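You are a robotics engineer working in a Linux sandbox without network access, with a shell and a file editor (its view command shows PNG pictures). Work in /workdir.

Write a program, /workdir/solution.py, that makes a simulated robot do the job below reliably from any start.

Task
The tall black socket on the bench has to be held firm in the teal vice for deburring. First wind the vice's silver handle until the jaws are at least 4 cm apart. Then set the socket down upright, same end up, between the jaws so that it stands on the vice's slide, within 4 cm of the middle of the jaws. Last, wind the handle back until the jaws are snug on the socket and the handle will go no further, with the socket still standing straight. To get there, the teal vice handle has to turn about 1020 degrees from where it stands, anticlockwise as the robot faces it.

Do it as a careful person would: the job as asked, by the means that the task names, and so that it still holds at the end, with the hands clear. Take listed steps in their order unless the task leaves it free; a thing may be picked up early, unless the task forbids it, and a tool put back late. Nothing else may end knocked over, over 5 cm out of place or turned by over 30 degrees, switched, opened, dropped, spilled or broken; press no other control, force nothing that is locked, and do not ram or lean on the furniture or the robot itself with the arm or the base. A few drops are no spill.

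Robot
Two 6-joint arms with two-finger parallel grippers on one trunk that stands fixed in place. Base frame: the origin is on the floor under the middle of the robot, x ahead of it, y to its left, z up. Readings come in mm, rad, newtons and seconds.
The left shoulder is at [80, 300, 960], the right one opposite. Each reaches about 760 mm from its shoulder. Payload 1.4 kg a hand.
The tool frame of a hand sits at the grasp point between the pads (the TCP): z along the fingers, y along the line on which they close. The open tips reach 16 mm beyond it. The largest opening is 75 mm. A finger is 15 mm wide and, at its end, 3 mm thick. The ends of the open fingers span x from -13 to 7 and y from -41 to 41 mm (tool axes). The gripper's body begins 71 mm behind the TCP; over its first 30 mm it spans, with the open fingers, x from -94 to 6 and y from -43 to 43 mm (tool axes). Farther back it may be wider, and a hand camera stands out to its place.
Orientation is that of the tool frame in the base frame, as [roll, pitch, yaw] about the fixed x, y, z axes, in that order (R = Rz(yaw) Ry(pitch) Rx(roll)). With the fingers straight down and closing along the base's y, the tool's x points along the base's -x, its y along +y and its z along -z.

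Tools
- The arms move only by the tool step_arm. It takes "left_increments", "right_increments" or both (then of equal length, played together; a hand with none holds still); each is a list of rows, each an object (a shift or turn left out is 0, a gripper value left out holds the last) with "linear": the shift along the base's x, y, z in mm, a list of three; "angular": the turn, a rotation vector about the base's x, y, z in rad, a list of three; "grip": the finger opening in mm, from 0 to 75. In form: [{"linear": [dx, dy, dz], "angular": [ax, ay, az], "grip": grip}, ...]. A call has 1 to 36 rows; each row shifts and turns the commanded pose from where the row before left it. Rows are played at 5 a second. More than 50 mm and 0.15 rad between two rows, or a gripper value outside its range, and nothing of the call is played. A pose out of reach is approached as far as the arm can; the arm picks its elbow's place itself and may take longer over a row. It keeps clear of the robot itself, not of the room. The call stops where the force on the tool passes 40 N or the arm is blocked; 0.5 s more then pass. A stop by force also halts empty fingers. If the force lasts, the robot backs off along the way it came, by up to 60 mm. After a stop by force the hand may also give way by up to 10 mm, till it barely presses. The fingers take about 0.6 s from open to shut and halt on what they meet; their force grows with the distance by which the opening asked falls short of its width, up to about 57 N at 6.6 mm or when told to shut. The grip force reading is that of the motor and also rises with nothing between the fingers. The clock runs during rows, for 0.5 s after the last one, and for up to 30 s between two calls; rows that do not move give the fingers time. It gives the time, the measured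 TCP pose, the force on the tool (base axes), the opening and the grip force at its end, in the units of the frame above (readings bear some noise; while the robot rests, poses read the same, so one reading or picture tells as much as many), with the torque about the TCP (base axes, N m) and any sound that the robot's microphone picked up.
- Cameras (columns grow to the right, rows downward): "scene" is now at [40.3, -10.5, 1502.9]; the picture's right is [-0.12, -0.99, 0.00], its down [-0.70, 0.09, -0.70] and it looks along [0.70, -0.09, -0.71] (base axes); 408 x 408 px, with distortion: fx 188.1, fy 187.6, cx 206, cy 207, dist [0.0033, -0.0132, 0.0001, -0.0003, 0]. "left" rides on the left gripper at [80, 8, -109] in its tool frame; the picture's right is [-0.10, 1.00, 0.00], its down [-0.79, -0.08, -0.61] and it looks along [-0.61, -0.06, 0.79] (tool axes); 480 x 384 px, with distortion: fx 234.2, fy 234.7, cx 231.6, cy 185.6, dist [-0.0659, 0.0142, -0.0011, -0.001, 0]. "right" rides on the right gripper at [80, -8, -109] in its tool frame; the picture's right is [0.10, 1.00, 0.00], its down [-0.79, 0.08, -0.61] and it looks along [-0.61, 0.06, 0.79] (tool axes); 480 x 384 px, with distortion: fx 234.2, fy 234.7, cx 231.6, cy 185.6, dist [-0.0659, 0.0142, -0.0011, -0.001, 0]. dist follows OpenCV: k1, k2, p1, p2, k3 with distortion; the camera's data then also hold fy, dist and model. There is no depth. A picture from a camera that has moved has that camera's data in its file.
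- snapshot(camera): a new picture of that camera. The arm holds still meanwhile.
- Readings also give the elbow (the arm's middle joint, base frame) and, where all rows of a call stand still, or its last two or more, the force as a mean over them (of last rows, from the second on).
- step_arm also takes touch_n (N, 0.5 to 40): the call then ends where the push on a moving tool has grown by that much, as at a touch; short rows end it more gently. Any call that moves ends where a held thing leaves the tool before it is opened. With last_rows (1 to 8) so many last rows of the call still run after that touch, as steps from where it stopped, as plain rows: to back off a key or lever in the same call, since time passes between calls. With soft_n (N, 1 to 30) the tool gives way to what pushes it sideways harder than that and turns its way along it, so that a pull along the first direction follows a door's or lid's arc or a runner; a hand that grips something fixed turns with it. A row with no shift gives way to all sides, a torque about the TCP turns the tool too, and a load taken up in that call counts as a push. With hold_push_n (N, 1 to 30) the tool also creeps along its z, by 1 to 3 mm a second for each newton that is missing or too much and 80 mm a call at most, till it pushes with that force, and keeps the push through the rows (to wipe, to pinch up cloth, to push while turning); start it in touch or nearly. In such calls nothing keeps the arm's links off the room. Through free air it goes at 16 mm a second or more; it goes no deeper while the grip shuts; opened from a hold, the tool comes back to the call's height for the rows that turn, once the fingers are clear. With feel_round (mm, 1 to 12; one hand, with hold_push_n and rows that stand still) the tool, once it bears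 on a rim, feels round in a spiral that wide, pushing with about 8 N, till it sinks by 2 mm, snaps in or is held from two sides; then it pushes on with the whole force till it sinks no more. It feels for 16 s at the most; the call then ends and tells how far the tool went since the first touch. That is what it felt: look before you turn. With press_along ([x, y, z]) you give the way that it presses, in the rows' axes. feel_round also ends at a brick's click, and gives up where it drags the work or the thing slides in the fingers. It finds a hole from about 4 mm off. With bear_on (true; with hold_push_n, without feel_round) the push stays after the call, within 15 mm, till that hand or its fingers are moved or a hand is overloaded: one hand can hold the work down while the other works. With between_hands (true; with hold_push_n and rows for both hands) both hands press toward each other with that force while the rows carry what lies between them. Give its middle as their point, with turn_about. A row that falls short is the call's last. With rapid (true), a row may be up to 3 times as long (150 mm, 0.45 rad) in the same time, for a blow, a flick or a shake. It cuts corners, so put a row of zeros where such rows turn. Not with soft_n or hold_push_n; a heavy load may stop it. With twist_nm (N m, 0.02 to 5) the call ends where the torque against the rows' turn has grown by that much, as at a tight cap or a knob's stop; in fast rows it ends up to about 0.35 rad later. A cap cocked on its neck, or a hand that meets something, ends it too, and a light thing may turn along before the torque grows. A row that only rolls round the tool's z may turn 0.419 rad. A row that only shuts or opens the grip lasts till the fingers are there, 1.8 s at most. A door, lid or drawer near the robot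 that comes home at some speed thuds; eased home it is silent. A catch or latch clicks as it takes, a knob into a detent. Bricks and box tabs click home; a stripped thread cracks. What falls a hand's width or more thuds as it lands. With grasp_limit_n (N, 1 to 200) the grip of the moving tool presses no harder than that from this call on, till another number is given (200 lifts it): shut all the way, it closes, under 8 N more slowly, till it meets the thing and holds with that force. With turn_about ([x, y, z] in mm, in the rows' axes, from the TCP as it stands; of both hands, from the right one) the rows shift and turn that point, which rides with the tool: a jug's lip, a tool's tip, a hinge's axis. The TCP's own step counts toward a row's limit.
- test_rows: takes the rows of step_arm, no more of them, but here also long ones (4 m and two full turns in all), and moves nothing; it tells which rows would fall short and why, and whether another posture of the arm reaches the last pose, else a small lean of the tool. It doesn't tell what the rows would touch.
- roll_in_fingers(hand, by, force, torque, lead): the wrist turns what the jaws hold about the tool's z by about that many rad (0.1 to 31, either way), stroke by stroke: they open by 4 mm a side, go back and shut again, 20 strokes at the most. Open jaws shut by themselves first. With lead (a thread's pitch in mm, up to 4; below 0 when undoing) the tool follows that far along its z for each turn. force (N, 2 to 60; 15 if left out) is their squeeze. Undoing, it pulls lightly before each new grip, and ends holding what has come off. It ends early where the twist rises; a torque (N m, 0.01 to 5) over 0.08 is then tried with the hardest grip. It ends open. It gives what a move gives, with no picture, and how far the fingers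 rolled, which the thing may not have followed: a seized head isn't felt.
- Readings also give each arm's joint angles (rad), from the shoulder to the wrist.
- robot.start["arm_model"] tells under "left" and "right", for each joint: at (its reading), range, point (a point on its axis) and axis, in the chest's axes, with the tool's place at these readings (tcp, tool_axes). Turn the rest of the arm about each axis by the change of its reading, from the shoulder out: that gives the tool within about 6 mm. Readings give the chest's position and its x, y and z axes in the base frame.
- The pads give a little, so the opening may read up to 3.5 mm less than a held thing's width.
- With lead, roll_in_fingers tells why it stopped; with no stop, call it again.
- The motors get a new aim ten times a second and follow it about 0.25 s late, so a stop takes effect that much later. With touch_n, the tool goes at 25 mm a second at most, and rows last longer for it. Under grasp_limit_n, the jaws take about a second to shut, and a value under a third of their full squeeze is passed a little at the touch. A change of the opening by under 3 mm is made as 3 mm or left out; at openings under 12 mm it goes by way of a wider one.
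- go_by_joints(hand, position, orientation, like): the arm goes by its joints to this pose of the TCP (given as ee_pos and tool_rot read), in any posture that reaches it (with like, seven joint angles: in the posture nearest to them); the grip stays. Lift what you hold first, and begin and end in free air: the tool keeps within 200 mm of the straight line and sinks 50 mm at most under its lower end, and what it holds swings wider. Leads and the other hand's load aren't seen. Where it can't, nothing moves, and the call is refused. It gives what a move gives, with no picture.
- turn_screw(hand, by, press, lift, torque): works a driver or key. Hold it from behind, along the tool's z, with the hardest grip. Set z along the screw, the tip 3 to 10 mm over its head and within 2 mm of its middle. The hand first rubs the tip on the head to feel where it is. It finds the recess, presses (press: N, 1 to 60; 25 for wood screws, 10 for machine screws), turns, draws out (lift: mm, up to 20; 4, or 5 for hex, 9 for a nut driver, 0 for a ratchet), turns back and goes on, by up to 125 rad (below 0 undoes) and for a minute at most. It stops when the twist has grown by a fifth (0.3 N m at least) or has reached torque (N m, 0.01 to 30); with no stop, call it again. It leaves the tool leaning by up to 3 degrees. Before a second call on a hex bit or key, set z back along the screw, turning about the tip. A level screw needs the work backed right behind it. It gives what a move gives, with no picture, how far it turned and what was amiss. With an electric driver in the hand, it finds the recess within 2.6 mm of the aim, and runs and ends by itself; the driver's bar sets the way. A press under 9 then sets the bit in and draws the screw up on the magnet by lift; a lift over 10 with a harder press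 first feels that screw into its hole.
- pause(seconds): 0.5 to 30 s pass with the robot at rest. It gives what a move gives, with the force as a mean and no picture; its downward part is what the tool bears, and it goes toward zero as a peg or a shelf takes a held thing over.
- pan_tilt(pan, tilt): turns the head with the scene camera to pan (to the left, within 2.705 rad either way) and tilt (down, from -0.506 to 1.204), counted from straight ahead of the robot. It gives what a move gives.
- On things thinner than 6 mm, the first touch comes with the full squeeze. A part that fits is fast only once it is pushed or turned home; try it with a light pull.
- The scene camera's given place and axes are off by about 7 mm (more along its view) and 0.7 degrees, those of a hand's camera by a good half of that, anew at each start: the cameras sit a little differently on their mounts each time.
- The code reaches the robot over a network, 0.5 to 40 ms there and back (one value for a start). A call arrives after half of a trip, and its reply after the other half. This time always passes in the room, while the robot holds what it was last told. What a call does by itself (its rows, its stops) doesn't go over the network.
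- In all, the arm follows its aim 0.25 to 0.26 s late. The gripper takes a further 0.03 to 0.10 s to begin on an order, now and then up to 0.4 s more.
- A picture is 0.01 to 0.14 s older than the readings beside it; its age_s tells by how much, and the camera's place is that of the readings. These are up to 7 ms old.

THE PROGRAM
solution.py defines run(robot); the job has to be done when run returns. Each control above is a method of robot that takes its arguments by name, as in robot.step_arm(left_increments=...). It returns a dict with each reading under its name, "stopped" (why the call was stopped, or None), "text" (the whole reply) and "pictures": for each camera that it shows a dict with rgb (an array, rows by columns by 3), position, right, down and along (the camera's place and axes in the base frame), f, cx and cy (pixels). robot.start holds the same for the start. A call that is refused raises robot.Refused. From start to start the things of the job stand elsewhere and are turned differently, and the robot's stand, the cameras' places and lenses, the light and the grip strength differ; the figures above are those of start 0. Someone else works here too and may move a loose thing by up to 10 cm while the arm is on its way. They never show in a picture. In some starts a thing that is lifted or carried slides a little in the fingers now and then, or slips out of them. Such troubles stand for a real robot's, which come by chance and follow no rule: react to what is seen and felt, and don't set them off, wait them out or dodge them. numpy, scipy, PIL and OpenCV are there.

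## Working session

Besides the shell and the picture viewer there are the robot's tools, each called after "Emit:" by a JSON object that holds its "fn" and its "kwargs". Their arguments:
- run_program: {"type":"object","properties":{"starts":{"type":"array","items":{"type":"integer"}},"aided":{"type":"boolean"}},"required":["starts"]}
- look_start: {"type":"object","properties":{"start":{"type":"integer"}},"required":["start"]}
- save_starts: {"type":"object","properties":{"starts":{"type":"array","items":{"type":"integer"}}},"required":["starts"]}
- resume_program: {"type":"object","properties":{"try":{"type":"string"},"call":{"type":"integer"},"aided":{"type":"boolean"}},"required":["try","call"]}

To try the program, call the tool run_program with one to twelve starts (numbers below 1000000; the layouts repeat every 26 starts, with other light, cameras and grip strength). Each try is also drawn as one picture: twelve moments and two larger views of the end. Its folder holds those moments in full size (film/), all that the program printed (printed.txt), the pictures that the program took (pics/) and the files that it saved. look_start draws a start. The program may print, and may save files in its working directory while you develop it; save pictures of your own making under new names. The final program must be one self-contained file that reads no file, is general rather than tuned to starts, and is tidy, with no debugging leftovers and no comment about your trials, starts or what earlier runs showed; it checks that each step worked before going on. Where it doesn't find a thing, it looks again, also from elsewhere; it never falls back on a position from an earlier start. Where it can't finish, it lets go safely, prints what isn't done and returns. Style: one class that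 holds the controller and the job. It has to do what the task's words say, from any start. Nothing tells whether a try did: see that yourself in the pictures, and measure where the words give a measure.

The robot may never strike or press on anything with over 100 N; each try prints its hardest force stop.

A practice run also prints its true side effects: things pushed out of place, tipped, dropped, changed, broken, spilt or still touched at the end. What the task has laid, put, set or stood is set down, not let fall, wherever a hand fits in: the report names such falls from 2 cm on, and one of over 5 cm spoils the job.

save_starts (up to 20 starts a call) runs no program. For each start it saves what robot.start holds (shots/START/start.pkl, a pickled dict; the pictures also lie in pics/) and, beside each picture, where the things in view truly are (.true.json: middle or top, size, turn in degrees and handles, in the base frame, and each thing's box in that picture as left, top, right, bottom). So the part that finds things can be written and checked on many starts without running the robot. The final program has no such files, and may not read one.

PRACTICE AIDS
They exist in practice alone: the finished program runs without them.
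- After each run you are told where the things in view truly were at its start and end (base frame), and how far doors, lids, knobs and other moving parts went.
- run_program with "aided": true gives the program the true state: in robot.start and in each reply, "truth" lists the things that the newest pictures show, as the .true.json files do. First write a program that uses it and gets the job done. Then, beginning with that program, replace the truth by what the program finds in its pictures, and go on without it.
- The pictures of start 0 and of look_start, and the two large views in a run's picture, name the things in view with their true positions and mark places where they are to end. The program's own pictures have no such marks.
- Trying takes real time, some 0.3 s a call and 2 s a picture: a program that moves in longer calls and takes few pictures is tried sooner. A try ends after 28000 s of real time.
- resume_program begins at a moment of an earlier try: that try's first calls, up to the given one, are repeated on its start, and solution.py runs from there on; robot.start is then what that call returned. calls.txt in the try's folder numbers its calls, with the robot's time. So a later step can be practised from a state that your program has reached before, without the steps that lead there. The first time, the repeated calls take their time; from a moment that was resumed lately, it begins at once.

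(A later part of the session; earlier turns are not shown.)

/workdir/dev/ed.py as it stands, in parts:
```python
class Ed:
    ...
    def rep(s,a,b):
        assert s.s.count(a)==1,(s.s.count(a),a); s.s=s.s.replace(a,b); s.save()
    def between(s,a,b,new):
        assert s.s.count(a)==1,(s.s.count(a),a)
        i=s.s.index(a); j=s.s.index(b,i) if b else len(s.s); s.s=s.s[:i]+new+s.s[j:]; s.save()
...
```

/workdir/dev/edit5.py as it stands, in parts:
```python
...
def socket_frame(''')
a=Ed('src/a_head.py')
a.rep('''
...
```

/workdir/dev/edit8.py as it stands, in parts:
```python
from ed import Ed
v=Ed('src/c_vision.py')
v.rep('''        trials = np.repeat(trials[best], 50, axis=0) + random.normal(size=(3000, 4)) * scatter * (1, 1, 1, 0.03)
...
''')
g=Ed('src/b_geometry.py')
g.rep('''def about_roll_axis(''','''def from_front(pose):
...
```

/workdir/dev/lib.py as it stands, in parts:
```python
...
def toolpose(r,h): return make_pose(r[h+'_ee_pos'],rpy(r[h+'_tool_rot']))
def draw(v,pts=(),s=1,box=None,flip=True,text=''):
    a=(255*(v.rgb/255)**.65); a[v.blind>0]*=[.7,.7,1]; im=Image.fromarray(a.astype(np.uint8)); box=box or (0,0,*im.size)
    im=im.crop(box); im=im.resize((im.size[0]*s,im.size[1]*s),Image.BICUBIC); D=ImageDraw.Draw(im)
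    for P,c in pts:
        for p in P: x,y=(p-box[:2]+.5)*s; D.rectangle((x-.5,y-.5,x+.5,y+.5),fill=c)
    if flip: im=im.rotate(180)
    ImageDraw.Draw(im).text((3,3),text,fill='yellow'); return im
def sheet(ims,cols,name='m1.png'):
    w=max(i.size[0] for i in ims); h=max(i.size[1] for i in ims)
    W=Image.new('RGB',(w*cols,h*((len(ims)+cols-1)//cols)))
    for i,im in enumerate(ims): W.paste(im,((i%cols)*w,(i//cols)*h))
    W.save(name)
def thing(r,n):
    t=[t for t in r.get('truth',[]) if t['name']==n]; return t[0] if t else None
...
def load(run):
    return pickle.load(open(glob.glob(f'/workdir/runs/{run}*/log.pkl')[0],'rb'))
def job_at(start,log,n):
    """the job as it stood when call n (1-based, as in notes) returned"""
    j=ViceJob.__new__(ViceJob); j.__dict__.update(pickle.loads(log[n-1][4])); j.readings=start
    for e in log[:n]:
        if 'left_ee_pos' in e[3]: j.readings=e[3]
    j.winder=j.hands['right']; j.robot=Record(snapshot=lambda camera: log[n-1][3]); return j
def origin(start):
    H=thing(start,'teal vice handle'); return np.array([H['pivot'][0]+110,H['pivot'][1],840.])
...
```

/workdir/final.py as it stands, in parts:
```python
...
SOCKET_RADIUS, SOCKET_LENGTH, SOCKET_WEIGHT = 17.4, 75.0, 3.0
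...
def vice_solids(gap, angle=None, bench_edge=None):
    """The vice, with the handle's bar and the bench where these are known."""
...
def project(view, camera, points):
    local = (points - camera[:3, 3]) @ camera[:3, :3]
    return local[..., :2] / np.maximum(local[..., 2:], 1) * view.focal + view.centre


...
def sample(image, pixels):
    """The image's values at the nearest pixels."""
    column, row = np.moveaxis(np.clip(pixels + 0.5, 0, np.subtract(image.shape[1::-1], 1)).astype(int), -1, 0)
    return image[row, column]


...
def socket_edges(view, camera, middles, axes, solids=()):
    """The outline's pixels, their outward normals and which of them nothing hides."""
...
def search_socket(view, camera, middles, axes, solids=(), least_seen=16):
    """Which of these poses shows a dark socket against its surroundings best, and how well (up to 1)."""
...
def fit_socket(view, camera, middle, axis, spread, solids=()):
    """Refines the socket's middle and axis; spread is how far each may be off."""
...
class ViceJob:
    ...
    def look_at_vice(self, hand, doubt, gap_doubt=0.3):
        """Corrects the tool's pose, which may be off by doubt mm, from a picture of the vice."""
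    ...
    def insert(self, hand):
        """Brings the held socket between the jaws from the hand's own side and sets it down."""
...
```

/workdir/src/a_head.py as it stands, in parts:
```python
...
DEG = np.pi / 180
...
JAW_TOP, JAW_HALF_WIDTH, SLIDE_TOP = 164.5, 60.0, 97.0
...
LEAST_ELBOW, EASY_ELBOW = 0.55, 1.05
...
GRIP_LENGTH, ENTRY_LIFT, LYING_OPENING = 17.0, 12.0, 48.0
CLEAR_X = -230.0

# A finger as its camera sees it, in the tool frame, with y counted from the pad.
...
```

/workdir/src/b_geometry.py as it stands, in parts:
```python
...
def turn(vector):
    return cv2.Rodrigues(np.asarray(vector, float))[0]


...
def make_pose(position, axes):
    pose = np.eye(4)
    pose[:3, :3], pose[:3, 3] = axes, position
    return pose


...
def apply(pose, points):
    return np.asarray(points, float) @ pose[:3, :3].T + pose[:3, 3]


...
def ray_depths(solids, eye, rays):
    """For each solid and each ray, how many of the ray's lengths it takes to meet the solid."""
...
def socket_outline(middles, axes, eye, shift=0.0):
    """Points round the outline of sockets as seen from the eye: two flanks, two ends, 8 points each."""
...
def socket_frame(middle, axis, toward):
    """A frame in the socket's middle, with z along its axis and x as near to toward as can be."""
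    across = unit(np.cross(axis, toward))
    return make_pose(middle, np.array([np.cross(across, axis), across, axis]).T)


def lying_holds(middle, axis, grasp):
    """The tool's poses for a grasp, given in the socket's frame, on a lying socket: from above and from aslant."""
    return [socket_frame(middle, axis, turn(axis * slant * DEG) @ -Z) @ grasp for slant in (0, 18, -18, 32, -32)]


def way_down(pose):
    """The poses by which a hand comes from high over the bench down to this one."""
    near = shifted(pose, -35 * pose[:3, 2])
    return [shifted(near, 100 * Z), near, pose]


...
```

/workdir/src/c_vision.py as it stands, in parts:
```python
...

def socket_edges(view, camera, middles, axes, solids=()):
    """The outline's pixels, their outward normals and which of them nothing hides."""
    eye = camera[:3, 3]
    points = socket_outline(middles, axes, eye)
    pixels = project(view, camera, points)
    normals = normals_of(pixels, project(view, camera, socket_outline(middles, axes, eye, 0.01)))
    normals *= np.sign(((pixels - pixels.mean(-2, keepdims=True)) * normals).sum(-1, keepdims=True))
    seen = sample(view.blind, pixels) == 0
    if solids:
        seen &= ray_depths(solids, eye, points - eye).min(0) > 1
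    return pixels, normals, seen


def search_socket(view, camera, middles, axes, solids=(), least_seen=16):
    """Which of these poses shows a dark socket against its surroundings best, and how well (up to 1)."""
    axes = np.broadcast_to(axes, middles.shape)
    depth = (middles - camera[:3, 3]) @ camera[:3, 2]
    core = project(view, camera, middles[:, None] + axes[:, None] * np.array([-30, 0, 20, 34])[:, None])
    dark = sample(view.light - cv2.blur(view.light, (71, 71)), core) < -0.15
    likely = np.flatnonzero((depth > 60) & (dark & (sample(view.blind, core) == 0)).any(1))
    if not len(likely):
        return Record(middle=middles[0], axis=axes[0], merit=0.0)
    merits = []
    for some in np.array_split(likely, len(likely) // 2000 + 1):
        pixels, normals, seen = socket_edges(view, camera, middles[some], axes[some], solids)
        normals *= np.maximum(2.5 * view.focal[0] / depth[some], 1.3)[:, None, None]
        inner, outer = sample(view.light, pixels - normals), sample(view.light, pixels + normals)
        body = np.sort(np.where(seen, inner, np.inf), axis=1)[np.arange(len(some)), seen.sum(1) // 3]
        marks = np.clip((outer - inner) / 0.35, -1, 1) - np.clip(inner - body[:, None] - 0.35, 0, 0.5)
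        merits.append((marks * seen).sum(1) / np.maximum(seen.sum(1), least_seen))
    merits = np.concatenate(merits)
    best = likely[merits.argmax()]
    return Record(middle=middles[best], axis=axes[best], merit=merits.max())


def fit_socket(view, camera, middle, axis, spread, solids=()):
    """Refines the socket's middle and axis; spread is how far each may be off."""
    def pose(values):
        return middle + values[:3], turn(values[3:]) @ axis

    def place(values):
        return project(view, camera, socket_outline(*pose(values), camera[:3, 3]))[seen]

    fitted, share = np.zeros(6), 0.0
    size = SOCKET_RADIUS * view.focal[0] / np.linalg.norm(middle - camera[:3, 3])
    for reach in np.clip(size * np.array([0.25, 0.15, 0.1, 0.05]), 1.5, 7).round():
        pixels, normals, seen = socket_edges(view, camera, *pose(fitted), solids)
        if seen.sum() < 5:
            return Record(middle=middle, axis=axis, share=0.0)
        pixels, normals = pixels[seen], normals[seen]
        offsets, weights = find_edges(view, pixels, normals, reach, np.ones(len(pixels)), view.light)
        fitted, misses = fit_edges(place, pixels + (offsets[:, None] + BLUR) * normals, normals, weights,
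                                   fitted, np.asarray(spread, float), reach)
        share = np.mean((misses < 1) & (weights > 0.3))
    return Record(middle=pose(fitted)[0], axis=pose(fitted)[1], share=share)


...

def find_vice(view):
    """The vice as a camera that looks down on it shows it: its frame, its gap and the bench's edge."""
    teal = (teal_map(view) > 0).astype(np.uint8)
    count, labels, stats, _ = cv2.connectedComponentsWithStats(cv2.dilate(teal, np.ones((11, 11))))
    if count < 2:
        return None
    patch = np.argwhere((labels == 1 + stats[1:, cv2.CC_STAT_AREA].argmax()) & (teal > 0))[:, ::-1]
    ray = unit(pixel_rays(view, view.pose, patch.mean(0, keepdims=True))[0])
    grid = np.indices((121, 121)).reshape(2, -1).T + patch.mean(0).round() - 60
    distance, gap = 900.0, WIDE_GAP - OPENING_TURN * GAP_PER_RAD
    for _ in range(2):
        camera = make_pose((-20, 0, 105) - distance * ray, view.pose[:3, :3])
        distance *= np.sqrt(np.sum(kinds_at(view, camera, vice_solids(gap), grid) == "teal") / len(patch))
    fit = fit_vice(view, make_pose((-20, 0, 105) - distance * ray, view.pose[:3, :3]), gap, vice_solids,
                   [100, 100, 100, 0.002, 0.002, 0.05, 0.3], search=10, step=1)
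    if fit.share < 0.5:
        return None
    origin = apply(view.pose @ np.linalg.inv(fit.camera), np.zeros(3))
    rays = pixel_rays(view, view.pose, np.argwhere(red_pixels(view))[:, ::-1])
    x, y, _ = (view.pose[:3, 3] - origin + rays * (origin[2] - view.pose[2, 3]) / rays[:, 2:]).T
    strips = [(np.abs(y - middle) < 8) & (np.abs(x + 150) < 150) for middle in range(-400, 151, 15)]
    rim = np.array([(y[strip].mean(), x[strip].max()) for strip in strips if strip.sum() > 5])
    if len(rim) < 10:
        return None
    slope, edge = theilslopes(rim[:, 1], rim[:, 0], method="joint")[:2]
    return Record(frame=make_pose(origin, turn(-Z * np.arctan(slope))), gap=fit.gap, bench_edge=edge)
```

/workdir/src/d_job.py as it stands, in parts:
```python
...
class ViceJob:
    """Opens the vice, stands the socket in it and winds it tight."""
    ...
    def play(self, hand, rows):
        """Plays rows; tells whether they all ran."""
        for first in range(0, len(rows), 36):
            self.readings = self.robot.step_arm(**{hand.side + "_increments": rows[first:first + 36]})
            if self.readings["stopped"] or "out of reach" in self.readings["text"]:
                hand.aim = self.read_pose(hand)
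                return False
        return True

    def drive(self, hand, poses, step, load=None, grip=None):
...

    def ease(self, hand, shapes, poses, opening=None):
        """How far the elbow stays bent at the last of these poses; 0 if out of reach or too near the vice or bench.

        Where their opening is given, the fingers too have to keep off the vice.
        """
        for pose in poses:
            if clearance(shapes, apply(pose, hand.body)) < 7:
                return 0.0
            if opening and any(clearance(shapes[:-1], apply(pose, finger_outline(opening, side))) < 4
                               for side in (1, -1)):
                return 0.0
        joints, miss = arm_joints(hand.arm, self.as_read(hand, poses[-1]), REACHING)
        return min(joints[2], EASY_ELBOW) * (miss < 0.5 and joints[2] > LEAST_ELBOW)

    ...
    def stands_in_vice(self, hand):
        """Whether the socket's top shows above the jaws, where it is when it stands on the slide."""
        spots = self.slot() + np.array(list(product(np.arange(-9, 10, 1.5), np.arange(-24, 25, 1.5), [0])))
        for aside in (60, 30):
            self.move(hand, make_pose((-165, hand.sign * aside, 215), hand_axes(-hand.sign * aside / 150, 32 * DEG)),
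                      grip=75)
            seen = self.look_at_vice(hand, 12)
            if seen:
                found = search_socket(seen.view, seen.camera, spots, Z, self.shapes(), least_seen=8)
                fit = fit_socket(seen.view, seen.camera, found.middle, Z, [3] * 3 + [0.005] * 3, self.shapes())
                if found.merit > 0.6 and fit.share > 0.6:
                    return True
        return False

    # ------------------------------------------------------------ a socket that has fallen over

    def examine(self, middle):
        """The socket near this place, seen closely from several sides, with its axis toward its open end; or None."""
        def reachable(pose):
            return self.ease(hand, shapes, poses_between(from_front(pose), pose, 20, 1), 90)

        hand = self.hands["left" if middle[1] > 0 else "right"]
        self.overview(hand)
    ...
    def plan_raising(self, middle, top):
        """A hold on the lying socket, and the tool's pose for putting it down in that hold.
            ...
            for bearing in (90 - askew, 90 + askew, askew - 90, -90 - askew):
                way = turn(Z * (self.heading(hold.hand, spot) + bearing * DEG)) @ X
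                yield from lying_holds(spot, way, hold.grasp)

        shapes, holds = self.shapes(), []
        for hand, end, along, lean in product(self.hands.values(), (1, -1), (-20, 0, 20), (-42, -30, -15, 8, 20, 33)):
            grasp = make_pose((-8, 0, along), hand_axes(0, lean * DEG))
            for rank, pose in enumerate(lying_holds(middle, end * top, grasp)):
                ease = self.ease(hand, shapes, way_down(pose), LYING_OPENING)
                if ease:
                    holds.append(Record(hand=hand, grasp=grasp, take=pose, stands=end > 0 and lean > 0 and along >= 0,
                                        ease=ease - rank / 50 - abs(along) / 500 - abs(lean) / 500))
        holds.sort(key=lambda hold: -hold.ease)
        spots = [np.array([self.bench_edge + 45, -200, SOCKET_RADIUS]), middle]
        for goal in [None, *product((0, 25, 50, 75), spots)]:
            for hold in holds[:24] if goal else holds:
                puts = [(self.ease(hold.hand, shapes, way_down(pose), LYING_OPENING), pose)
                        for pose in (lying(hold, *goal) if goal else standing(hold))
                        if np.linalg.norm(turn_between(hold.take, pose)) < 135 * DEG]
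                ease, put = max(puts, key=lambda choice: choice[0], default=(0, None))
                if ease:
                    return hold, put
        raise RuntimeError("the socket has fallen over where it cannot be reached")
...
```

Emit:
{"fn": "run_program", "kwargs": {"starts": [38,39,40,3,46,36,42], "aided": true}}

```text
start 38: the program ran to its end; ended at 309 s after 205 calls; force stops 0; side effects: none; picture: runs/020_start38/film.png
truly, at the start (base frame, mm): teal vice handle middle [583.0, 120.0, 915.0], turned to 1620.0 degrees (shut 0.0, open 2880.0); impact socket middle [660.0, -100.0, 877.0], turned -90.0 degrees; socket middle [650.0, 301.0, 859.0], turned -90.0 degrees; teal vice jaw middle [672.0, 120.0, 930.0], slid to 27.0 (shut 0.0, open 48.0)
truly, at the end (base frame, mm): teal vice handle middle [583.0, 120.0, 915.0], turned to 1620.0 degrees (shut 0.0, open 2880.0); impact socket middle [657.0, -78.0, 877.0], turned -84.0 degrees; teal vice jaws top [680.0, 120.0, 937.0], turned -90.0 degrees; teal vice jaw middle [672.0, 120.0, 930.0], slid to 27.0 (shut 0.0, open 48.0); socket middle [491.0, 672.0, 949.0], turned -101.0 degrees; socket middle [650.0, 301.0, 859.0], turned -90.0 degrees; rail anvil middle [970.0, -232.0, 915.0], turned -90.0 degrees
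truly, parts that move: teal vice handle turns from 0 (shut) to 2880 (open) degrees: 1620 at the start, 1620 to 1620 on the way, 1620 at the end; teal vice jaw slides from 0 (shut) to 48 (open) mm: 27 at the start, 27 to 27 on the way, 27 at the end

start 39: the program ran to its end; ended at 265 s after 171 calls; force stops 0; side effects: impact socket x5 tipped; impact socket x5 was dropped, not set down; impact socket was let fall 7 cm into its place; picture: runs/020_start39/film.png
truly, at the start (base frame, mm): teal vice handle middle [533.0, 120.0, 915.0], turned to 1620.0 degrees (shut 0.0, open 2880.0); impact socket middle [610.0, -100.0, 877.0], turned -90.0 degrees; socket middle [600.0, 301.0, 859.0], turned -90.0 degrees; teal vice jaw middle [622.0, 120.0, 930.0], slid to 27.0 (shut 0.0, open 48.0)
truly, at the end (base frame, mm): teal vice handle middle [533.0, 120.0, 915.0], turned to 1620.0 degrees (shut 0.0, open 2880.0); impact socket middle [645.0, -116.0, 857.0], turned -148.0 degrees; socket middle [441.0, 672.0, 949.0], turned -101.0 degrees; socket middle [600.0, 301.0, 859.0], turned -90.0 degrees
truly, parts that move: teal vice handle turns from 0 (shut) to 2880 (open) degrees: 1620 at the start, 1620 to 1620 on the way, 1620 at the end; teal vice jaw slides from 0 (shut) to 48 (open) mm: 27 at the start, 27 to 27 on the way, 27 at the end

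start 40: the program ran to its end; ended at 306 s after 200 calls; force stops 0; side effects: none; picture: runs/020_start40/film.png
truly, at the start (base frame, mm): teal vice handle middle [533.0, 120.0, 915.0], turned to 1620.0 degrees (shut 0.0, open 2880.0); impact socket middle [610.0, -100.0, 877.0], turned -90.0 degrees; socket middle [600.0, 301.0, 859.0], turned -90.0 degrees; teal vice jaw middle [622.0, 120.0, 930.0], slid to 27.0 (shut 0.0, open 48.0)
truly, at the end (base frame, mm): teal vice handle middle [533.0, 120.0, 915.0], turned to 1620.0 degrees (shut 0.0, open 2880.0); impact socket middle [615.0, -80.0, 877.0], turned -87.0 degrees; teal vice jaw middle [622.0, 120.0, 930.0], slid to 27.0 (shut 0.0, open 48.0); socket middle [441.0, 672.0, 949.0], turned -101.0 degrees; socket middle [600.0, 301.0, 859.0], turned -90.0 degrees
truly, parts that move: teal vice handle turns from 0 (shut) to 2880 (open) degrees: 1620 at the start, 1620 to 1620 on the way, 1620 at the end; teal vice jaw slides from 0 (shut) to 48 (open) mm: 27 at the start, 27 to 27 on the way, 27 at the end

start 3: the program ran to its end; ended at 234 s after 154 calls; force stops 0; side effects: impact socket x5 tipped; impact socket x5 was dropped, not set down; impact socket was let fall 5 cm into its place; picture: runs/020_start3/film.png
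truly, at the start (base frame, mm): teal vice handle middle [533.0, 20.0, 915.0], turned to 1620.0 degrees (shut 0.0, open 2880.0); impact socket middle [610.0, -200.0, 877.0], turned -90.0 degrees; teal vice jaws top [630.0, 20.0, 937.0], turned -90.0 degrees; socket middle [600.0, 201.0, 859.0], turned -90.0 degrees; teal vice jaw middle [622.0, 20.0, 930.0], slid to 27.0 (shut 0.0, open 48.0)
truly, at the end (base frame, mm): teal vice handle middle [533.0, 20.0, 915.0], turned to 1620.0 degrees (shut 0.0, open 2880.0); impact socket middle [592.0, -102.0, 857.0], turned -165.0 degrees; teal vice jaws top [630.0, 20.0, 937.0], turned -90.0 degrees; socket middle [441.0, 572.0, 949.0], turned -101.0 degrees; moving half of the red hose pliers middle [447.0, 716.0, 936.0], turned to 0.0 degrees (shut 0.0, open 30.0); hose pliers middle [463.0, 708.0, 936.0], turned -85.0 degrees; socket middle [600.0, 201.0, 859.0], turned -90.0 degrees
truly, parts that move: teal vice handle turns from 0 (shut) to 2880 (open) degrees: 1620 at the start, 1620 to 1620 on the way, 1620 at the end; teal vice jaw slides from 0 (shut) to 48 (open) mm: 27 at the start, 27 to 27 on the way, 27 at the end; moving half of the red hose pliers turns from 0 (shut) to 30 (open) degrees: 0 at the start, 0 to 0 on the way, 0 at the end

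start 46: the program ran to its end; ended at 288 s after 192 calls; force stops 0; side effects: impact socket x5 tipped; impact socket was let fall 5 cm into its place; picture: runs/020_start46/film.png
truly, at the start (base frame, mm): teal vice handle middle [533.0, 70.0, 915.0], turned to 1620.0 degrees (shut 0.0, open 2880.0); impact socket middle [610.0, -150.0, 877.0], turned -90.0 degrees; teal vice jaws top [630.0, 70.0, 937.0], turned -90.0 degrees; socket middle [600.0, 251.0, 859.0], turned -90.0 degrees; teal vice jaw middle [622.0, 70.0, 930.0], slid to 27.0 (shut 0.0, open 48.0)
truly, at the end (base frame, mm): teal vice handle middle [533.0, 70.0, 915.0], turned to 1620.0 degrees (shut 0.0, open 2880.0); impact socket middle [576.0, -74.0, 857.0], turned -149.0 degrees; teal vice jaws top [630.0, 70.0, 937.0], turned -90.0 degrees; socket middle [600.0, 251.0, 859.0], turned -90.0 degrees; moving half of the red hose pliers middle [447.0, 766.0, 936.0], turned to 0.0 degrees (shut 0.0, open 30.0); hose pliers middle [463.0, 758.0, 936.0], turned -85.0 degrees
truly, parts that move: teal vice handle turns from 0 (shut) to 2880 (open) degrees: 1620 at the start, 1620 to 1620 on the way, 1620 at the end; teal vice jaw slides from 0 (shut) to 48 (open) mm: 27 at the start, 27 to 27 on the way, 27 at the end; moving half of the red hose pliers turns from 0 (shut) to 30 (open) degrees: 0 at the start, 0 to 0 on the way, 0 at the end

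start 36: the program ran to its end; ended at 296 s after 196 calls; force stops 0; side effects: none; picture: runs/020_start36/film.png
truly, at the start (base frame, mm): teal vice handle middle [583.0, 70.0, 915.0], turned to 1620.0 degrees (shut 0.0, open 2880.0); impact socket middle [660.0, -150.0, 877.0], turned -90.0 degrees; socket middle [650.0, 251.0, 859.0], turned -90.0 degrees; teal vice jaw middle [672.0, 70.0, 930.0], slid to 27.0 (shut 0.0, open 48.0)
truly, at the end (base frame, mm): teal vice handle middle [583.0, 70.0, 915.0], turned to 1620.0 degrees (shut 0.0, open 2880.0); impact socket middle [654.0, -116.0, 877.0], turned -88.0 degrees; teal vice jaws top [680.0, 70.0, 937.0], turned -90.0 degrees; teal vice jaw middle [672.0, 70.0, 930.0], slid to 27.0 (shut 0.0, open 48.0); socket middle [491.0, 622.0, 949.0], turned -101.0 degrees; socket middle [650.0, 251.0, 859.0], turned -90.0 degrees; rail anvil middle [970.0, -282.0, 915.0], turned -90.0 degrees
truly, parts that move: teal vice handle turns from 0 (shut) to 2880 (open) degrees: 1620 at the start, 1620 to 1620 on the way, 1620 at the end; teal vice jaw slides from 0 (shut) to 48 (open) mm: 27 at the start, 27 to 27 on the way, 27 at the end

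start 42: the program ran to its end; ended at 299 s after 199 calls; force stops 0; side effects: none; picture: runs/020_start42/film.png
truly, at the start (base frame, mm): teal vice handle middle [533.0, 20.0, 915.0], turned to 1620.0 degrees (shut 0.0, open 2880.0); impact socket middle [610.0, -200.0, 877.0], turned -90.0 degrees; teal vice jaws top [630.0, 20.0, 937.0], turned -90.0 degrees; socket middle [600.0, 201.0, 859.0], turned -90.0 degrees; teal vice jaw middle [622.0, 20.0, 930.0], slid to 27.0 (shut 0.0, open 48.0)
truly, at the end (base frame, mm): teal vice handle middle [533.0, 20.0, 915.0], turned to 1620.0 degrees (shut 0.0, open 2880.0); impact socket middle [600.0, -170.0, 877.0], turned -90.0 degrees; teal vice jaws top [630.0, 20.0, 937.0], turned -90.0 degrees; teal vice jaw middle [622.0, 20.0, 930.0], slid to 27.0 (shut 0.0, open 48.0); socket middle [441.0, 572.0, 949.0], turned -101.0 degrees; socket middle [600.0, 201.0, 859.0], turned -90.0 degrees; moving half of the red hose pliers middle [447.0, 716.0, 936.0], turned to 0.0 degrees (shut 0.0, open 30.0); hose pliers middle [463.0, 708.0, 936.0], turned -85.0 degrees; rail anvil middle [920.0, -332.0, 915.0], turned -90.0 degrees
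truly, parts that move: teal vice handle turns from 0 (shut) to 2880 (open) degrees: 1620 at the start, 1620 to 1620 on the way, 1620 at the end; teal vice jaw slides from 0 (shut) to 48 (open) mm: 27 at the start, 27 to 27 on the way, 27 at the end; moving half of the red hose pliers turns from 0 (shut) to 30 (open) degrees: 0 at the start, 0 to 0 on the way, 0 at the end
```

```bash
cd /workdir && cat > dev/s2.py <<'E'
from lib import *
for f in sorted(glob.glob(f'runs/{sys.argv[1]}*/log.pkl')):
    start,log=pickle.load(open(f,'rb')); O=origin(start); held=None; print(f.split('/')[1])
    for n,(name,tag,k,r,st) in enumerate(log,1):
        if name!='step_arm': continue
        side=next(iter(k)).split('_')[0]; w=r[side+'_grip_width']; S=thing(r,'impact socket'); T=toolpose(r,side)
        if held is None and 31<w<36 and 'set_grip' in tag and r[side+'_grip_force']>10:
            held=Record(n=n,rel=[],F=r[side+'_grip_force'])
        if held:
            if w>30 and w<36 and S: held.rel.append(f"{S['centre'][2]-T[2,3]:.0f}/{S['tilt']}")
            if w<30 or w>36:
                print('  ',held.n,f'F{held.F:.0f}',' '.join(held.rel),(f" SLIP@{n} {r['stopped'][:18] if r['stopped'] else ''} tilt {S and S['tilt']}" if w<30 else '')); held=None
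E
python3 dev/s2.py 020
```

```text
020_start3
   14 F52 -5/1 -6/1 -7/1 -8/1 -7/1 -7/1 -6/1 -6/1 -5/1 
   33 F52 -6/0 -7/1  SLIP@35 stopped in row 6 ( tilt 0
   48 F52 -6/0 -7/0 -8/0 -9/1 -11/1 -10/1 -10/1 -10/1 -8/2 
   67 F52 -5/0 -6/0 -8/1 -9/0 -9/1 -9/1 -8/1 -8/1 -7/1 
   86 F52 -4/0 -6/0 -7/1 -7/1 -11/1 -11/1 -11/1 -10/1 -9/1 
   107 F52 -36/0 -38/0 -39/1 -39/1 -39/1 -38/1 -38/1 -42/1 -40/1 
   128 F52 -36/0 -37/1 -38/1 -39/1 -38/1 -38/1 -38/1 -38/1 -36/0 
   147 F52 -35/0 -36/0 -37/1  SLIP@150 stopped in row 4 ( tilt 90
020_start36
   15 F50 -20/1 -23/1 -24/2 -29/2 -28/2 -26/2 -26/2 -26/2 -24/2 
   34 F50 -21/1 -23/1 -25/2 -26/1 -26/2 -28/2 -28/2 -28/3 -26/3 
   53 F50 -20/1 -22/1 -24/1 -25/1 -24/2 -22/2 -22/2 -22/1 -20/1 
   72 F50 -21/1 -23/1 -25/2 -26/1 -25/2 -23/2 -23/2 -23/2 -21/2 
   91 F50 -19/1 -21/1 -23/2 -24/1 -24/2 -22/2 -22/1 -21/1 -19/1 
   110 F50 -47/1 -49/1  SLIP@112 stopped in row 6 ( tilt 0
   125 F50 -48/0 -50/1 -52/1 -51/0 -52/1 -51/1 -50/1 -50/1 -48/1 
   146 F50 -48/0 -50/0 -52/1 -52/1 -52/1 -51/1 -50/1 -50/1 -47/1 
   165 F50 -47/1 -49/1 -50/1 -50/0 -51/1 -49/1 -49/1 -48/1 -46/1 
   184 F50 -48/1 -50/1 -52/1 -52/1 -53/2 -50/1 -50/1 -50/1 -48/1 
020_start38
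   18 F50 1/0 0/0 -1/1 -0/1 -1/1 0/1 1/0 1/0 2/0 
   41 F50 0/0 -2/0  SLIP@43 stopped in row 4 ( tilt 0
   60 F50 -0/0 -2/0 -3/0 -4/0 -4/1 -3/0 -2/1 -2/1 -1/1 
   79 F50 -1/0 -2/0 -3/0 -4/1 -3/0 -2/0 -3/1 -2/1 -1/1 
   98 F50 1/0 0/0 -1/0 -1/0 -1/0 -0/0 -0/1 -0/1 2/1 
   117 F50 -27/1 -28/1 -30/1 -30/1 -30/0 -29/1 -28/0 -28/0 -27/0 
   136 F50 -28/0 -29/0 -30/0 -34/0 -35/0 -32/0 -32/1 -32/1 -31/1 
   155 F50 -30/1 -31/1 -32/1 -32/1 -32/1 -31/1 -31/1 -31/1 -29/1 
   174 F49 -27/0 -28/0 -29/0 -29/0 -29/1 -29/1 -29/0 -29/0 -27/0 
   193 F50 -27/0 -29/1 -30/1 -29/1 -35/0 -34/0 -34/1 -34/1 -32/2 
020_start39
   14 F50 -1/0 -2/0 -4/0 -5/1 -4/1 -3/1 -3/1 -3/1 -1/1 
   35 F50 -2/0 -3/0 -4/1 -5/0 -4/1 -3/1 -3/1 -3/1 -1/1 
   54 F50 0/0 -2/0 -3/0 -4/1 -2/1 -2/1 -2/1 -2/1 -0/1 
   73 F50 1/0 -0/0 -1/0 -2/1 -2/0 -0/1 -0/0 -0/0 1/0 
   92 F50 1/0 -1/0  SLIP@94 stopped in row 6 ( tilt 0
   107 F50 -28/0 -29/0 -30/0 -30/1 -34/1 -33/1 -33/1 -32/0 -31/0 
   126 F50 -29/0 -30/0 -31/1 -31/0 -31/1 -31/1 -31/1 -30/0 -28/0 
   145 F50 -28/0 -30/0 -32/0 -31/1 -32/1 -31/1 -31/0 -30/0 -28/0 
   164 F50 -29/1 -30/1 -31/1  SLIP@167 stopped in row 4 ( tilt 90
020_start40
   15 F50 -13/0 -15/0 -56/2 -57/3 -56/3 -55/2 -54/2 -53/1 -52/1 
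   38 F50 -16/1 -18/1 -17/1 -19/0 -18/1 -17/1 -17/1 -17/1 -15/1 
   57 F50 -14/1 -15/1  SLIP@59 stopped in row 5 ( tilt 0
   72 F49 -14/0 -15/0 -59/2 -60/3 -59/4 -58/2 -57/2 -56/1 -54/1 
   97 F50 -14/1 -16/1 -17/1 -17/1 -21/1 -20/1 -19/1 -19/2 -18/2 
   116 F50 -43/1 -45/1 -46/1 -45/1 -46/1 -45/1 -44/1 -44/1 -42/1 
   135 F50 -42/0 -43/0 -45/1 -44/0 -47/1 -45/1 -46/1 -46/1 -44/1 
   154 F50 -42/1 -44/0 -46/1 -45/1 -45/1 -44/1 -44/1 -43/1 -42/1 
   173 F50 -41/0 -42/0 -44/1 -43/0 -44/1 -42/1 -43/1 -42/1 -41/1 
   192 F50 -41/0 -42/0  SLIP@194 stopped in row 5 ( tilt 0
020_start42
   14 F56 -13/1 -15/1 -16/1 -17/1 -17/1 -15/1 -15/1 -15/1 -13/1 
   33 F55 -15/0 -17/0 -18/1 -19/1 -19/1 -17/1 -17/1 -17/1 -15/1 
   52 F56 -14/0 -16/1 -18/1 -19/0 -18/1 -16/1 -17/1 -16/1 -14/1 
   71 F56 -15/0 -16/0 -17/1 -18/1 -18/2 -16/2 -17/1 -16/1 -15/1 
   90 F56 -16/0 -17/0 -19/0 -20/0 -20/1 -18/1 -18/0 -17/0 -16/1 
   109 F56 -43/1 -44/1 -46/1 -47/1 -46/1 -45/1 -44/1 -44/1 -43/1 
   128 F56 -42/1 -44/1 -46/1 -46/1 -45/1 -45/1 -44/1 -44/1 -42/1 
   149 F56 -44/1 -46/1 -47/1 -47/0 -47/1 -46/1 -46/1 -45/1 -44/1 
   168 F55 -43/0 -44/1 -45/1 -46/0 -46/1 -45/1 -44/1 -44/1 -42/0 
   187 F56 -42/0 -44/0 -45/1 -46/0 -45/1 -44/1 -44/1 -44/1 -42/1 
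020_start46
   16 F50 -9/1 -11/1 -11/1 -11/1 -14/1 -12/2 -12/1 -12/1 -10/1 
   35 F50 -10/1 -11/1 -12/1 -12/1 -12/1 -11/1 -11/1 -11/2 -10/2 
   54 F50 -10/1 -12/1 -13/1 -13/1 -13/1 -12/1 -12/1 -12/1 -10/1 
   75 F50 -12/1 -14/1 -14/1 -14/1 -13/1 -13/1 -13/1 -13/1 -11/1 
   94 F50 -10/1 -12/1 -13/1 -17/1 -16/1 -16/1 -16/1 -15/1 -14/1 
   113 F50 -38/1 -40/1 -41/1 -41/1 -41/1 -43/1 -43/1 -42/1 -41/1 
   132 F50 -38/0 -40/0 -41/1 -41/1 -41/1 -40/1 -40/1 -40/0 -38/1 
   151 F50 -37/1 -39/1 -40/1 -40/1 -39/1 -39/1 -39/1 -38/1 -37/1 
   170 F50 -37/1 -38/1  SLIP@172 stopped in row 6 ( tilt 0
   185 F50 -38/0 -39/0 -40/1  SLIP@188 stopped in row 3 ( tilt 90
```

```bash
cd /workdir && cat > dev/v18.py <<'E'
from lib import *
import os
if not os.path.exists('dev/stands.pkl') or 'new' in sys.argv:
    out=[]
    for f in sorted(glob.glob('runs/01[2349]*/log.pkl')+glob.glob('runs/02[1-9]*/log.pkl')):
        start,log=pickle.load(open(f,'rb'))
        if 'truth' not in start: continue
        O=origin(start); S=None
        for n,(name,tag,k,r,st) in enumerate(log,1):
            S=thing(r,'impact socket') or S
            if name=='snapshot' and 'stands_in_vice' in tag:
                j=job_at(start,log,n); h=j.hands[k['camera']]; seen=j.look_at_vice(h,12)
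                if seen: out.append((f.split('/')[1],n,seen,j.gap,j.bar,j.bench_edge,np.array(S['centre'])-O))
    pickle.dump(out,open('dev/stands.pkl','wb'))
out=pickle.load(open('dev/stands.pkl','rb')); ims=[]
for run,n,seen,gap,bar,edge,S in out:
    shapes=vice_solids(gap,bar,edge); slot=np.array([-1.5-gap/2,0,134.5])
    spots = slot + np.array(list(product(np.arange(-9, 10, 1.5), np.arange(-24, 25, 1.5), [0])))
    found = search_socket(seen.view, seen.camera, spots, Z, shapes, least_seen=8)
    fit = fit_socket(seen.view, seen.camera, found.middle, Z, [3] * 3 + [0.005] * 3, shapes)
    px,_,sn=socket_edges(seen.view,seen.camera,fit.middle,fit.axis,shapes)
    print(run,n,S,fit.middle,f'{found.merit:.2f} {fit.share:.2f} {sn.sum()}')
    c=project(seen.view,seen.camera,slot+(0,0,30)).astype(int)
    im=draw(seen.view,[(px[sn],'red')],s=2,box=(c[0]-90,c[1]-55,c[0]+90,c[1]+55),text=f'{run} {n}')
    ims.insert(0,im) if S[2]<100 else ims.append(im)
sheet(ims[:16],4)
E
python3 dev/v18.py | awk 'NR%4==0 || /17\. *\]/'
```

```text
012_start10 118 [-30.  -3. 134.] [-33.99  -5.25 132.43] 1.00 1.00 10
012_start23 117 [-24.   2. 134.] [-29.17  -1.07 132.27] 1.00 1.00 10
012_start3 216 [-18.   2. 134.] [-27.89  -4.18 132.99] 0.97 0.80 10
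012_start6 123 [-30.  -4. 134.] [-34.99  -6.97 132.09] 0.98 1.00 10
013_start26 142 [-32.   3. 134.] [-35.41   4.43 132.26] 0.90 0.90 10
013_start29 116 [-25.   1. 134.] [-34.47  -3.26 134.18] 1.00 1.00 10
013_start31 115 [-28.   0. 134.] [-33.89   1.73 132.32] 0.76 0.80 10
013_start36 115 [-31.  -2. 134.] [-35.73  -3.62 133.96] 1.00 0.80 10
013_start49 117 [-29.  -1. 134.] [-34.6   -2.85 133.01] 1.00 0.90 10
014_start33 119 [-28.  -2. 134.] [-35.31  -4.8  132.68] 1.00 0.90 10
014_start35 120 [-25.   2. 134.] [-19.26   4.35 132.48] 0.99 1.00 10
014_start41 119 [-26.  -2. 134.] [-34.32   2.52 132.69] 0.72 0.90 10
014_start43 115 [-25.   2. 134.] [-33.29  -1.81 134.29] 1.00 0.90 10
014_start45 117 [-29.  -2. 134.] [-31.54  -3.52 133.53] 1.00 1.00 10
019_start38 149 [  15. -163.   17.] [-33.08   5.1  132.88] 0.86 0.90 10
019_start47 229 [-18.   1. 134.] [-25.76  -2.98 133.17] 1.00 1.00 10
```

View /workdir/m1.png

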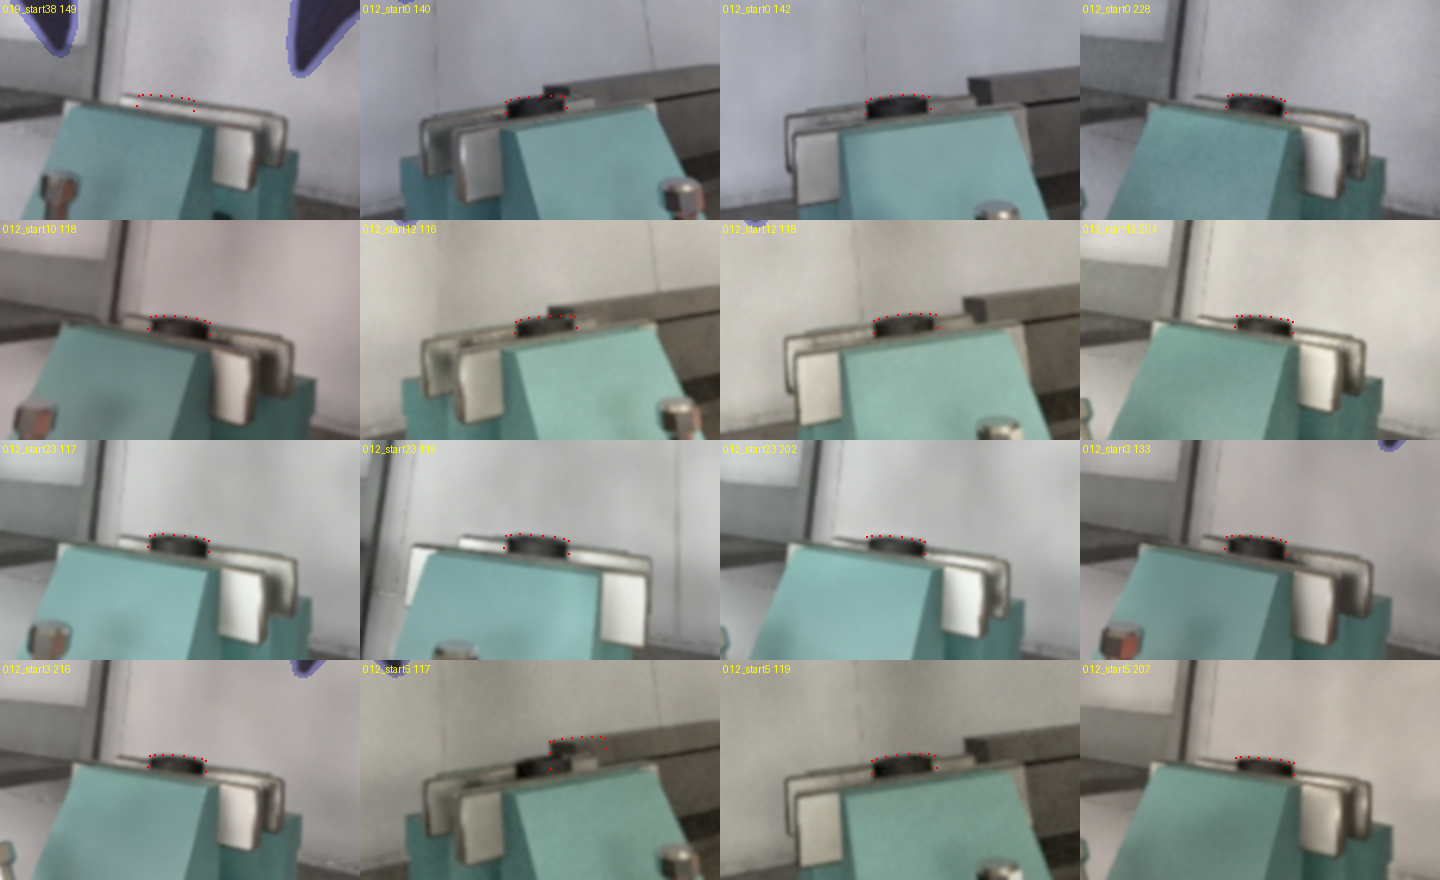

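```bash
cd /workdir && cat > dev/v19.py <<'E'
from lib import *
out=pickle.load(open('dev/stands.pkl','rb')); res=[]
for run,n,seen,gap,bar,edge,S in out:
    slot=np.array([-1.5-gap/2,0,134.5]); v,cam=seen.view,seen.camera
    line=np.array([(slot[0]-SOCKET_RADIUS/2,y,z) for y in np.arange(-56,57,2) for z in (166,167.5,169)])
    light=sample(v.light,project(v,cam,line)).reshape(-1,3).mean(1)
    W=np.lib.stride_tricks.sliding_window_view(light,31)
    c=np.minimum(np.median(W[:,:5],1),np.median(W[:,-5:],1))-np.median(W[:,9:22],1)
    c2=np.maximum(np.median(W[:,:5],1),np.median(W[:,-5:],1))-np.percentile(W[:,9:22],75,1)
    res.append((round(float(c.max()),2),round(float(c2.max()),2),round(float(np.median(v.light)-np.median(W[c.argmax(),9:22])),2),run,n,int(2*c.argmax()-26),S.tolist()))
for r in sorted(res)[:14]: print(r)
print(len(res),np.median([r[0] for r in res]))
E
python3 dev/v19.py
```

```text
(0.07, 0.28, -0.7, '019_start38', 149, -6, [15.0, -163.0, 17.0])
(0.85, 0.98, 1.11, '012_start12', 116, 4, [-30.0, -2.0, 134.0])
(0.86, 0.94, 0.92, '013_start31', 115, 4, [-28.0, 0.0, 134.0])
(0.89, 1.23, 0.56, '014_start41', 201, 0, [-18.0, -1.0, 134.0])
(0.97, 1.14, 0.85, '012_start3', 133, -8, [-25.0, 2.0, 134.0])
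(0.98, 0.94, 0.99, '013_start37', 115, 6, [-30.0, 0.0, 134.0])
(0.99, 0.97, 1.11, '012_start12', 118, -4, [-30.0, -2.0, 134.0])
(0.99, 1.09, 1.15, '012_start0', 140, 4, [-28.0, 2.0, 134.0])
(1.02, 0.97, 1.17, '012_start5', 117, 6, [-26.0, -3.0, 134.0])
(1.02, 1.07, 1.09, '014_start27', 141, 6, [-30.0, 1.0, 134.0])
(1.03, 1.15, 1.07, '014_start39', 132, -4, [-30.0, -3.0, 134.0])
(1.04, 0.95, 1.04, '019_start48', 141, 10, [-29.0, 3.0, 134.0])
(1.04, 1.04, 0.86, '014_start41', 119, 4, [-26.0, -2.0, 134.0])
(1.06, 0.97, 1.09, '013_start26', 142, 6, [-32.0, 3.0, 134.0])
66 1.2
```

```bash
cd /workdir && cat dev/p3.py dev/p1.py
```

```text
from lib import *
rng=np.random.default_rng(int(sys.argv[1]))
for s in map(int,sys.argv[2:]):
    st=pickle.load(open(f'shots/{s}/start.pkl','rb')); j=ViceJob(Record(start=st))
    T=json.load(open(glob.glob(f'shots/{s}/pics/*scene.true.json')[0]))['things']; H=[t for t in T if t['name']=='teal vice handle'][0]['pivot']; O=np.array([H[0]+110,H[1],840])
    j.frame=make_pose(O,np.eye(3)); j.gap=49.5; j.bench_edge=-106; j.bar=0; out=f'{s} {H[:2]}'
    for m,yaw in (((-40,-162),95),((-17,-141),76),((-38,-120),90),((-58,-109),125),((-80,150),165),((-30,-200),0),((-30,-200),-45),((-30,130),90)):
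        m=np.array([*m,17.4]); top=turn(Z*yaw*DEG)@X; t=time.time(); steps=''
        for _ in range(4):
            try: hold,put,goal=j.plan_raising(m,top)
            except RuntimeError: steps+='X'; break
            steps+=hold.hand.side[0]+f'{hold.ease*10:.0f}'
            if goal is None: steps+='!'; break
            M=put@np.linalg.inv(hold.take); m=apply(M,m); top=M[:3,:3]@top
        out+=f' {steps}({time.time()-t:.0f})'
    print(out,flush=True)
from lib import *
exec(open('src/d_job.py').read())
for s in (0,4,23,6,10,12,3,2,11,5):
    st=pickle.load(open(f'shots/{s}/start.pkl','rb')); j=ViceJob(Record(start=st))
    T=json.load(open(glob.glob(f'shots/{s}/pics/*scene.true.json')[0]))['things']; H=[t for t in T if t['name']=='teal vice handle'][0]['pivot']; O=np.array([H[0]+110,H[1],840])
    j.frame=make_pose(O,np.eye(3)); j.gap=49.5; j.bench_edge=-110; j.bar=0; t=time.time()
    h,p,spot=j.plan(np.array([-33,-220,37.5])); out=f'{s} {H[:2]} {h.side} {p/DEG:.0f} {spot} {time.time()-t:.1f}s'
    if spot is not None: h,p,spot=j.plan(spot); out+=f' then {h.side} {p/DEG:.0f} {spot}'
    print(out)
```

```bash
cd /workdir/dev && python3 - <<'E'
from ed import Ed
e=Ed('src/b_geometry.py')
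e.rep("""    return [socket_frame(middle, axis, turn(axis * slant * DEG) @ -Z) @ grasp for slant in (0, 18, -18, 32, -32)]""",
"""    return [socket_frame(middle, axis, turn(axis * slant * DEG) @ -Z) @ grasp for slant in SLANTS]""")
e=Ed('src/a_head.py')
e.rep("CLEAR_X = -230.0\n","SLANTS = (0, 18, -18, 30, -30, 40, -40)\nCLEAR_X = -230.0\n")
e=Ed('src/c_vision.py')
e.rep("def socket_edges(view, camera, middles, axes, solids=()):\n    \"\"\"The outline's pixels, their outward normals and which of them nothing hides.\"\"\"","def socket_edges(view, camera, middles, axes):\n    \"\"\"The outline's pixels, their outward normals and which of them are not hidden.\"\"\"")
e.rep("""    points = socket_outline(middles, axes, eye)
    pixels = project(view, camera, points)
""","""    pixels = project(view, camera, socket_outline(middles, axes, eye))
""")
e.rep("""    seen = sample(view.blind, pixels) == 0
    if solids:
        seen &= ray_depths(solids, eye, points - eye).min(0) > 1
    return pixels, normals, seen
""","""    return pixels, normals, sample(view.blind, pixels) == 0
""")
e.rep("middles, axes, solids=(), least_seen=16","middles, axes, least_seen=16")
e.rep("middles[some], axes[some], solids)","middles[some], axes[some])")
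e.rep("middle, axis, spread, solids=()):","middle, axis, spread):")
e.rep("*pose(fitted), solids)","*pose(fitted))")
e.rep("def find_vice(view):",'''def shows_in_jaws(view, camera, gap):
    """Whether a dark band as wide as the socket stands out just above the jaws, near their middle."""
    points = np.array(list(product([-gap / 2 - 10], range(-56, 57, 2), JAW_TOP + np.array([1.5, 3, 4.5]))))
    light = sample(view.light, project(view, camera, points)).reshape(-1, 3).mean(1)
    runs = np.lib.stride_tricks.sliding_window_view(light, 31)
    left, core, right = (np.median(runs[:, part], axis=1) for part in (slice(0, 5), slice(9, 22), slice(26, 31)))
    return np.max(np.minimum(left, right) - core) > 0.5


def find_vice(view):''')
e=Ed('src/d_job.py')
e.between("        spots = self.slot() + np.array(list(product(np.arange(-9, 10, 1.5)","        for aside in (60, 30):","")
e.between("            if seen:\n                found = search_socket(seen.view","        return False\n\n    # ---------------------------------------------------------"+"--- a socket that","""            if seen and shows_in_jaws(seen.view, seen.camera, self.gap):
                return True
""")
e.rep("def ease(self, hand, shapes, poses, opening=None):","def ease(self, hand, shapes, poses, opening=None, least=LEAST_ELBOW):")
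e.rep("joints[2] > LEAST_ELBOW)","joints[2] > least)")
e.rep("""                ease = self.ease(hand, shapes, way_down(pose), LYING_OPENING)
                if ease:""","""                ease = self.ease(hand, shapes, way_down(pose), LYING_OPENING, least=0.25)
                if ease:""")
e.rep("""        holds.sort(key=lambda hold: -hold.ease)
""","""        holds.sort(key=lambda hold: -hold.ease)
        holds = [hold for hold in holds if hold.ease > holds[0].ease - 0.4]
""")
E
cat > p4.py <<'E'
from lib import *
rng=np.random.default_rng(int(sys.argv[1])); N=int(sys.argv[2])
cases=[((rng.normal(-30,30),np.clip(rng.normal(-155,40),-260,-112)),rng.normal(100,35)) for _ in range(N)]
print(' '.join(f'({m[0]:.0f},{m[1]:.0f},{y:.0f})' for m,y in cases))
for s in map(int,sys.argv[3:]):
    st=pickle.load(open(f'shots/{s}/start.pkl','rb')); j=ViceJob(Record(start=st))
    T=json.load(open(glob.glob(f'shots/{s}/pics/*scene.true.json')[0]))['things']; H=[t for t in T if t['name']=='teal vice handle'][0]['pivot']; O=np.array([H[0]+110,H[1],840])
    j.frame=make_pose(O,np.eye(3)); j.gap=49.5; j.bench_edge=-106; j.bar=0; out=f'{s} {H[:2]}'; t=time.time()
    for m,yaw in cases:
        m=np.array([*m,17.4]); top=turn(Z*yaw*DEG)@X; steps=''
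        for _ in range(4):
            try: hold,put=j.plan_raising(m,top)
            except RuntimeError: steps+='X'; break
            steps+=hold.hand.side[0]+f'{hold.ease*10:.0f}'
            M=put@np.linalg.inv(hold.take); m=apply(M,m); top=M[:3,:3]@top
            if top[2]>.7: steps+='!'; break
        out+=f' {steps}'
    print(out,f'{(time.time()-t)/N:.0f}s',flush=True)
E
cd /workdir; (python3 dev/p4.py 1 12 0 4 23 6 10 > /tmp/a.txt & python3 dev/p4.py 1 12 12 3 2 11 5 > /tmp/b.txt; wait); cat /tmp/a.txt; tail -n +2 /tmp/b.txt
```

```text
(-20,-122,112) (-69,-119,116) (-46,-132,113) (-21,-154,119) (-52,-162,83) (-12,-153,90) (-53,-165,100) (-38,-112,135) (-111,-231,94) (-43,-146,108) (34,-199,87) (31,-129,123)
0 [633.0, 70.0] X r7! r5r8! r3r8! r9r8! r3r8! r8r8! r5! r9! r5r8! X X 3s
4 [633.0, 20.0] X r9! r8r9! r6! r9r9! r5r9! r7! r8! r10! r7! X X 3s
23 [583.0, -30.0] r9r10! r9! r10r10! r9! r10r10! r9r10! r10! r9! r10! r9! r7r10! r7! 3s
6 [583.0, 20.0] r9r10! r9! r9r10! r9! r10r10! r9r10! r9! r9! r10! r9! r7r10! r5! 3s
10 [583.0, 70.0] r8r10! r9! r9r10! r9! r10r10! r9r10! r9! r9! r10! r9! r6r10! X 3s
12 [583.0, 120.0] r5r9! r8! r9r9! r7! r10r9! r8r9! r7! r8! r10! r6! r5r9! X 3s
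3 [533.0, 20.0] r9r10! r9! r10r10! r10! r10r10! r10r10! r10! r9! r10! r9! r7! r9! 2s
2 [533.0, 70.0] r9r10! r9! r10r10! r10! r10r10! r10r10! r10! r9! r10! r9! r9r10! r8! 3s
11 [533.0, 120.0] r9r10! r9! r9r10! r9! r10r10! r10r10! r9! r9! r10! r9! r9r10! r5! 3s
5 [533.0, 170.0] r8r10! r9! r9r10! r8! r9r10! r9r10! r7! r9! r10! r7! r9r10! X 3s
```

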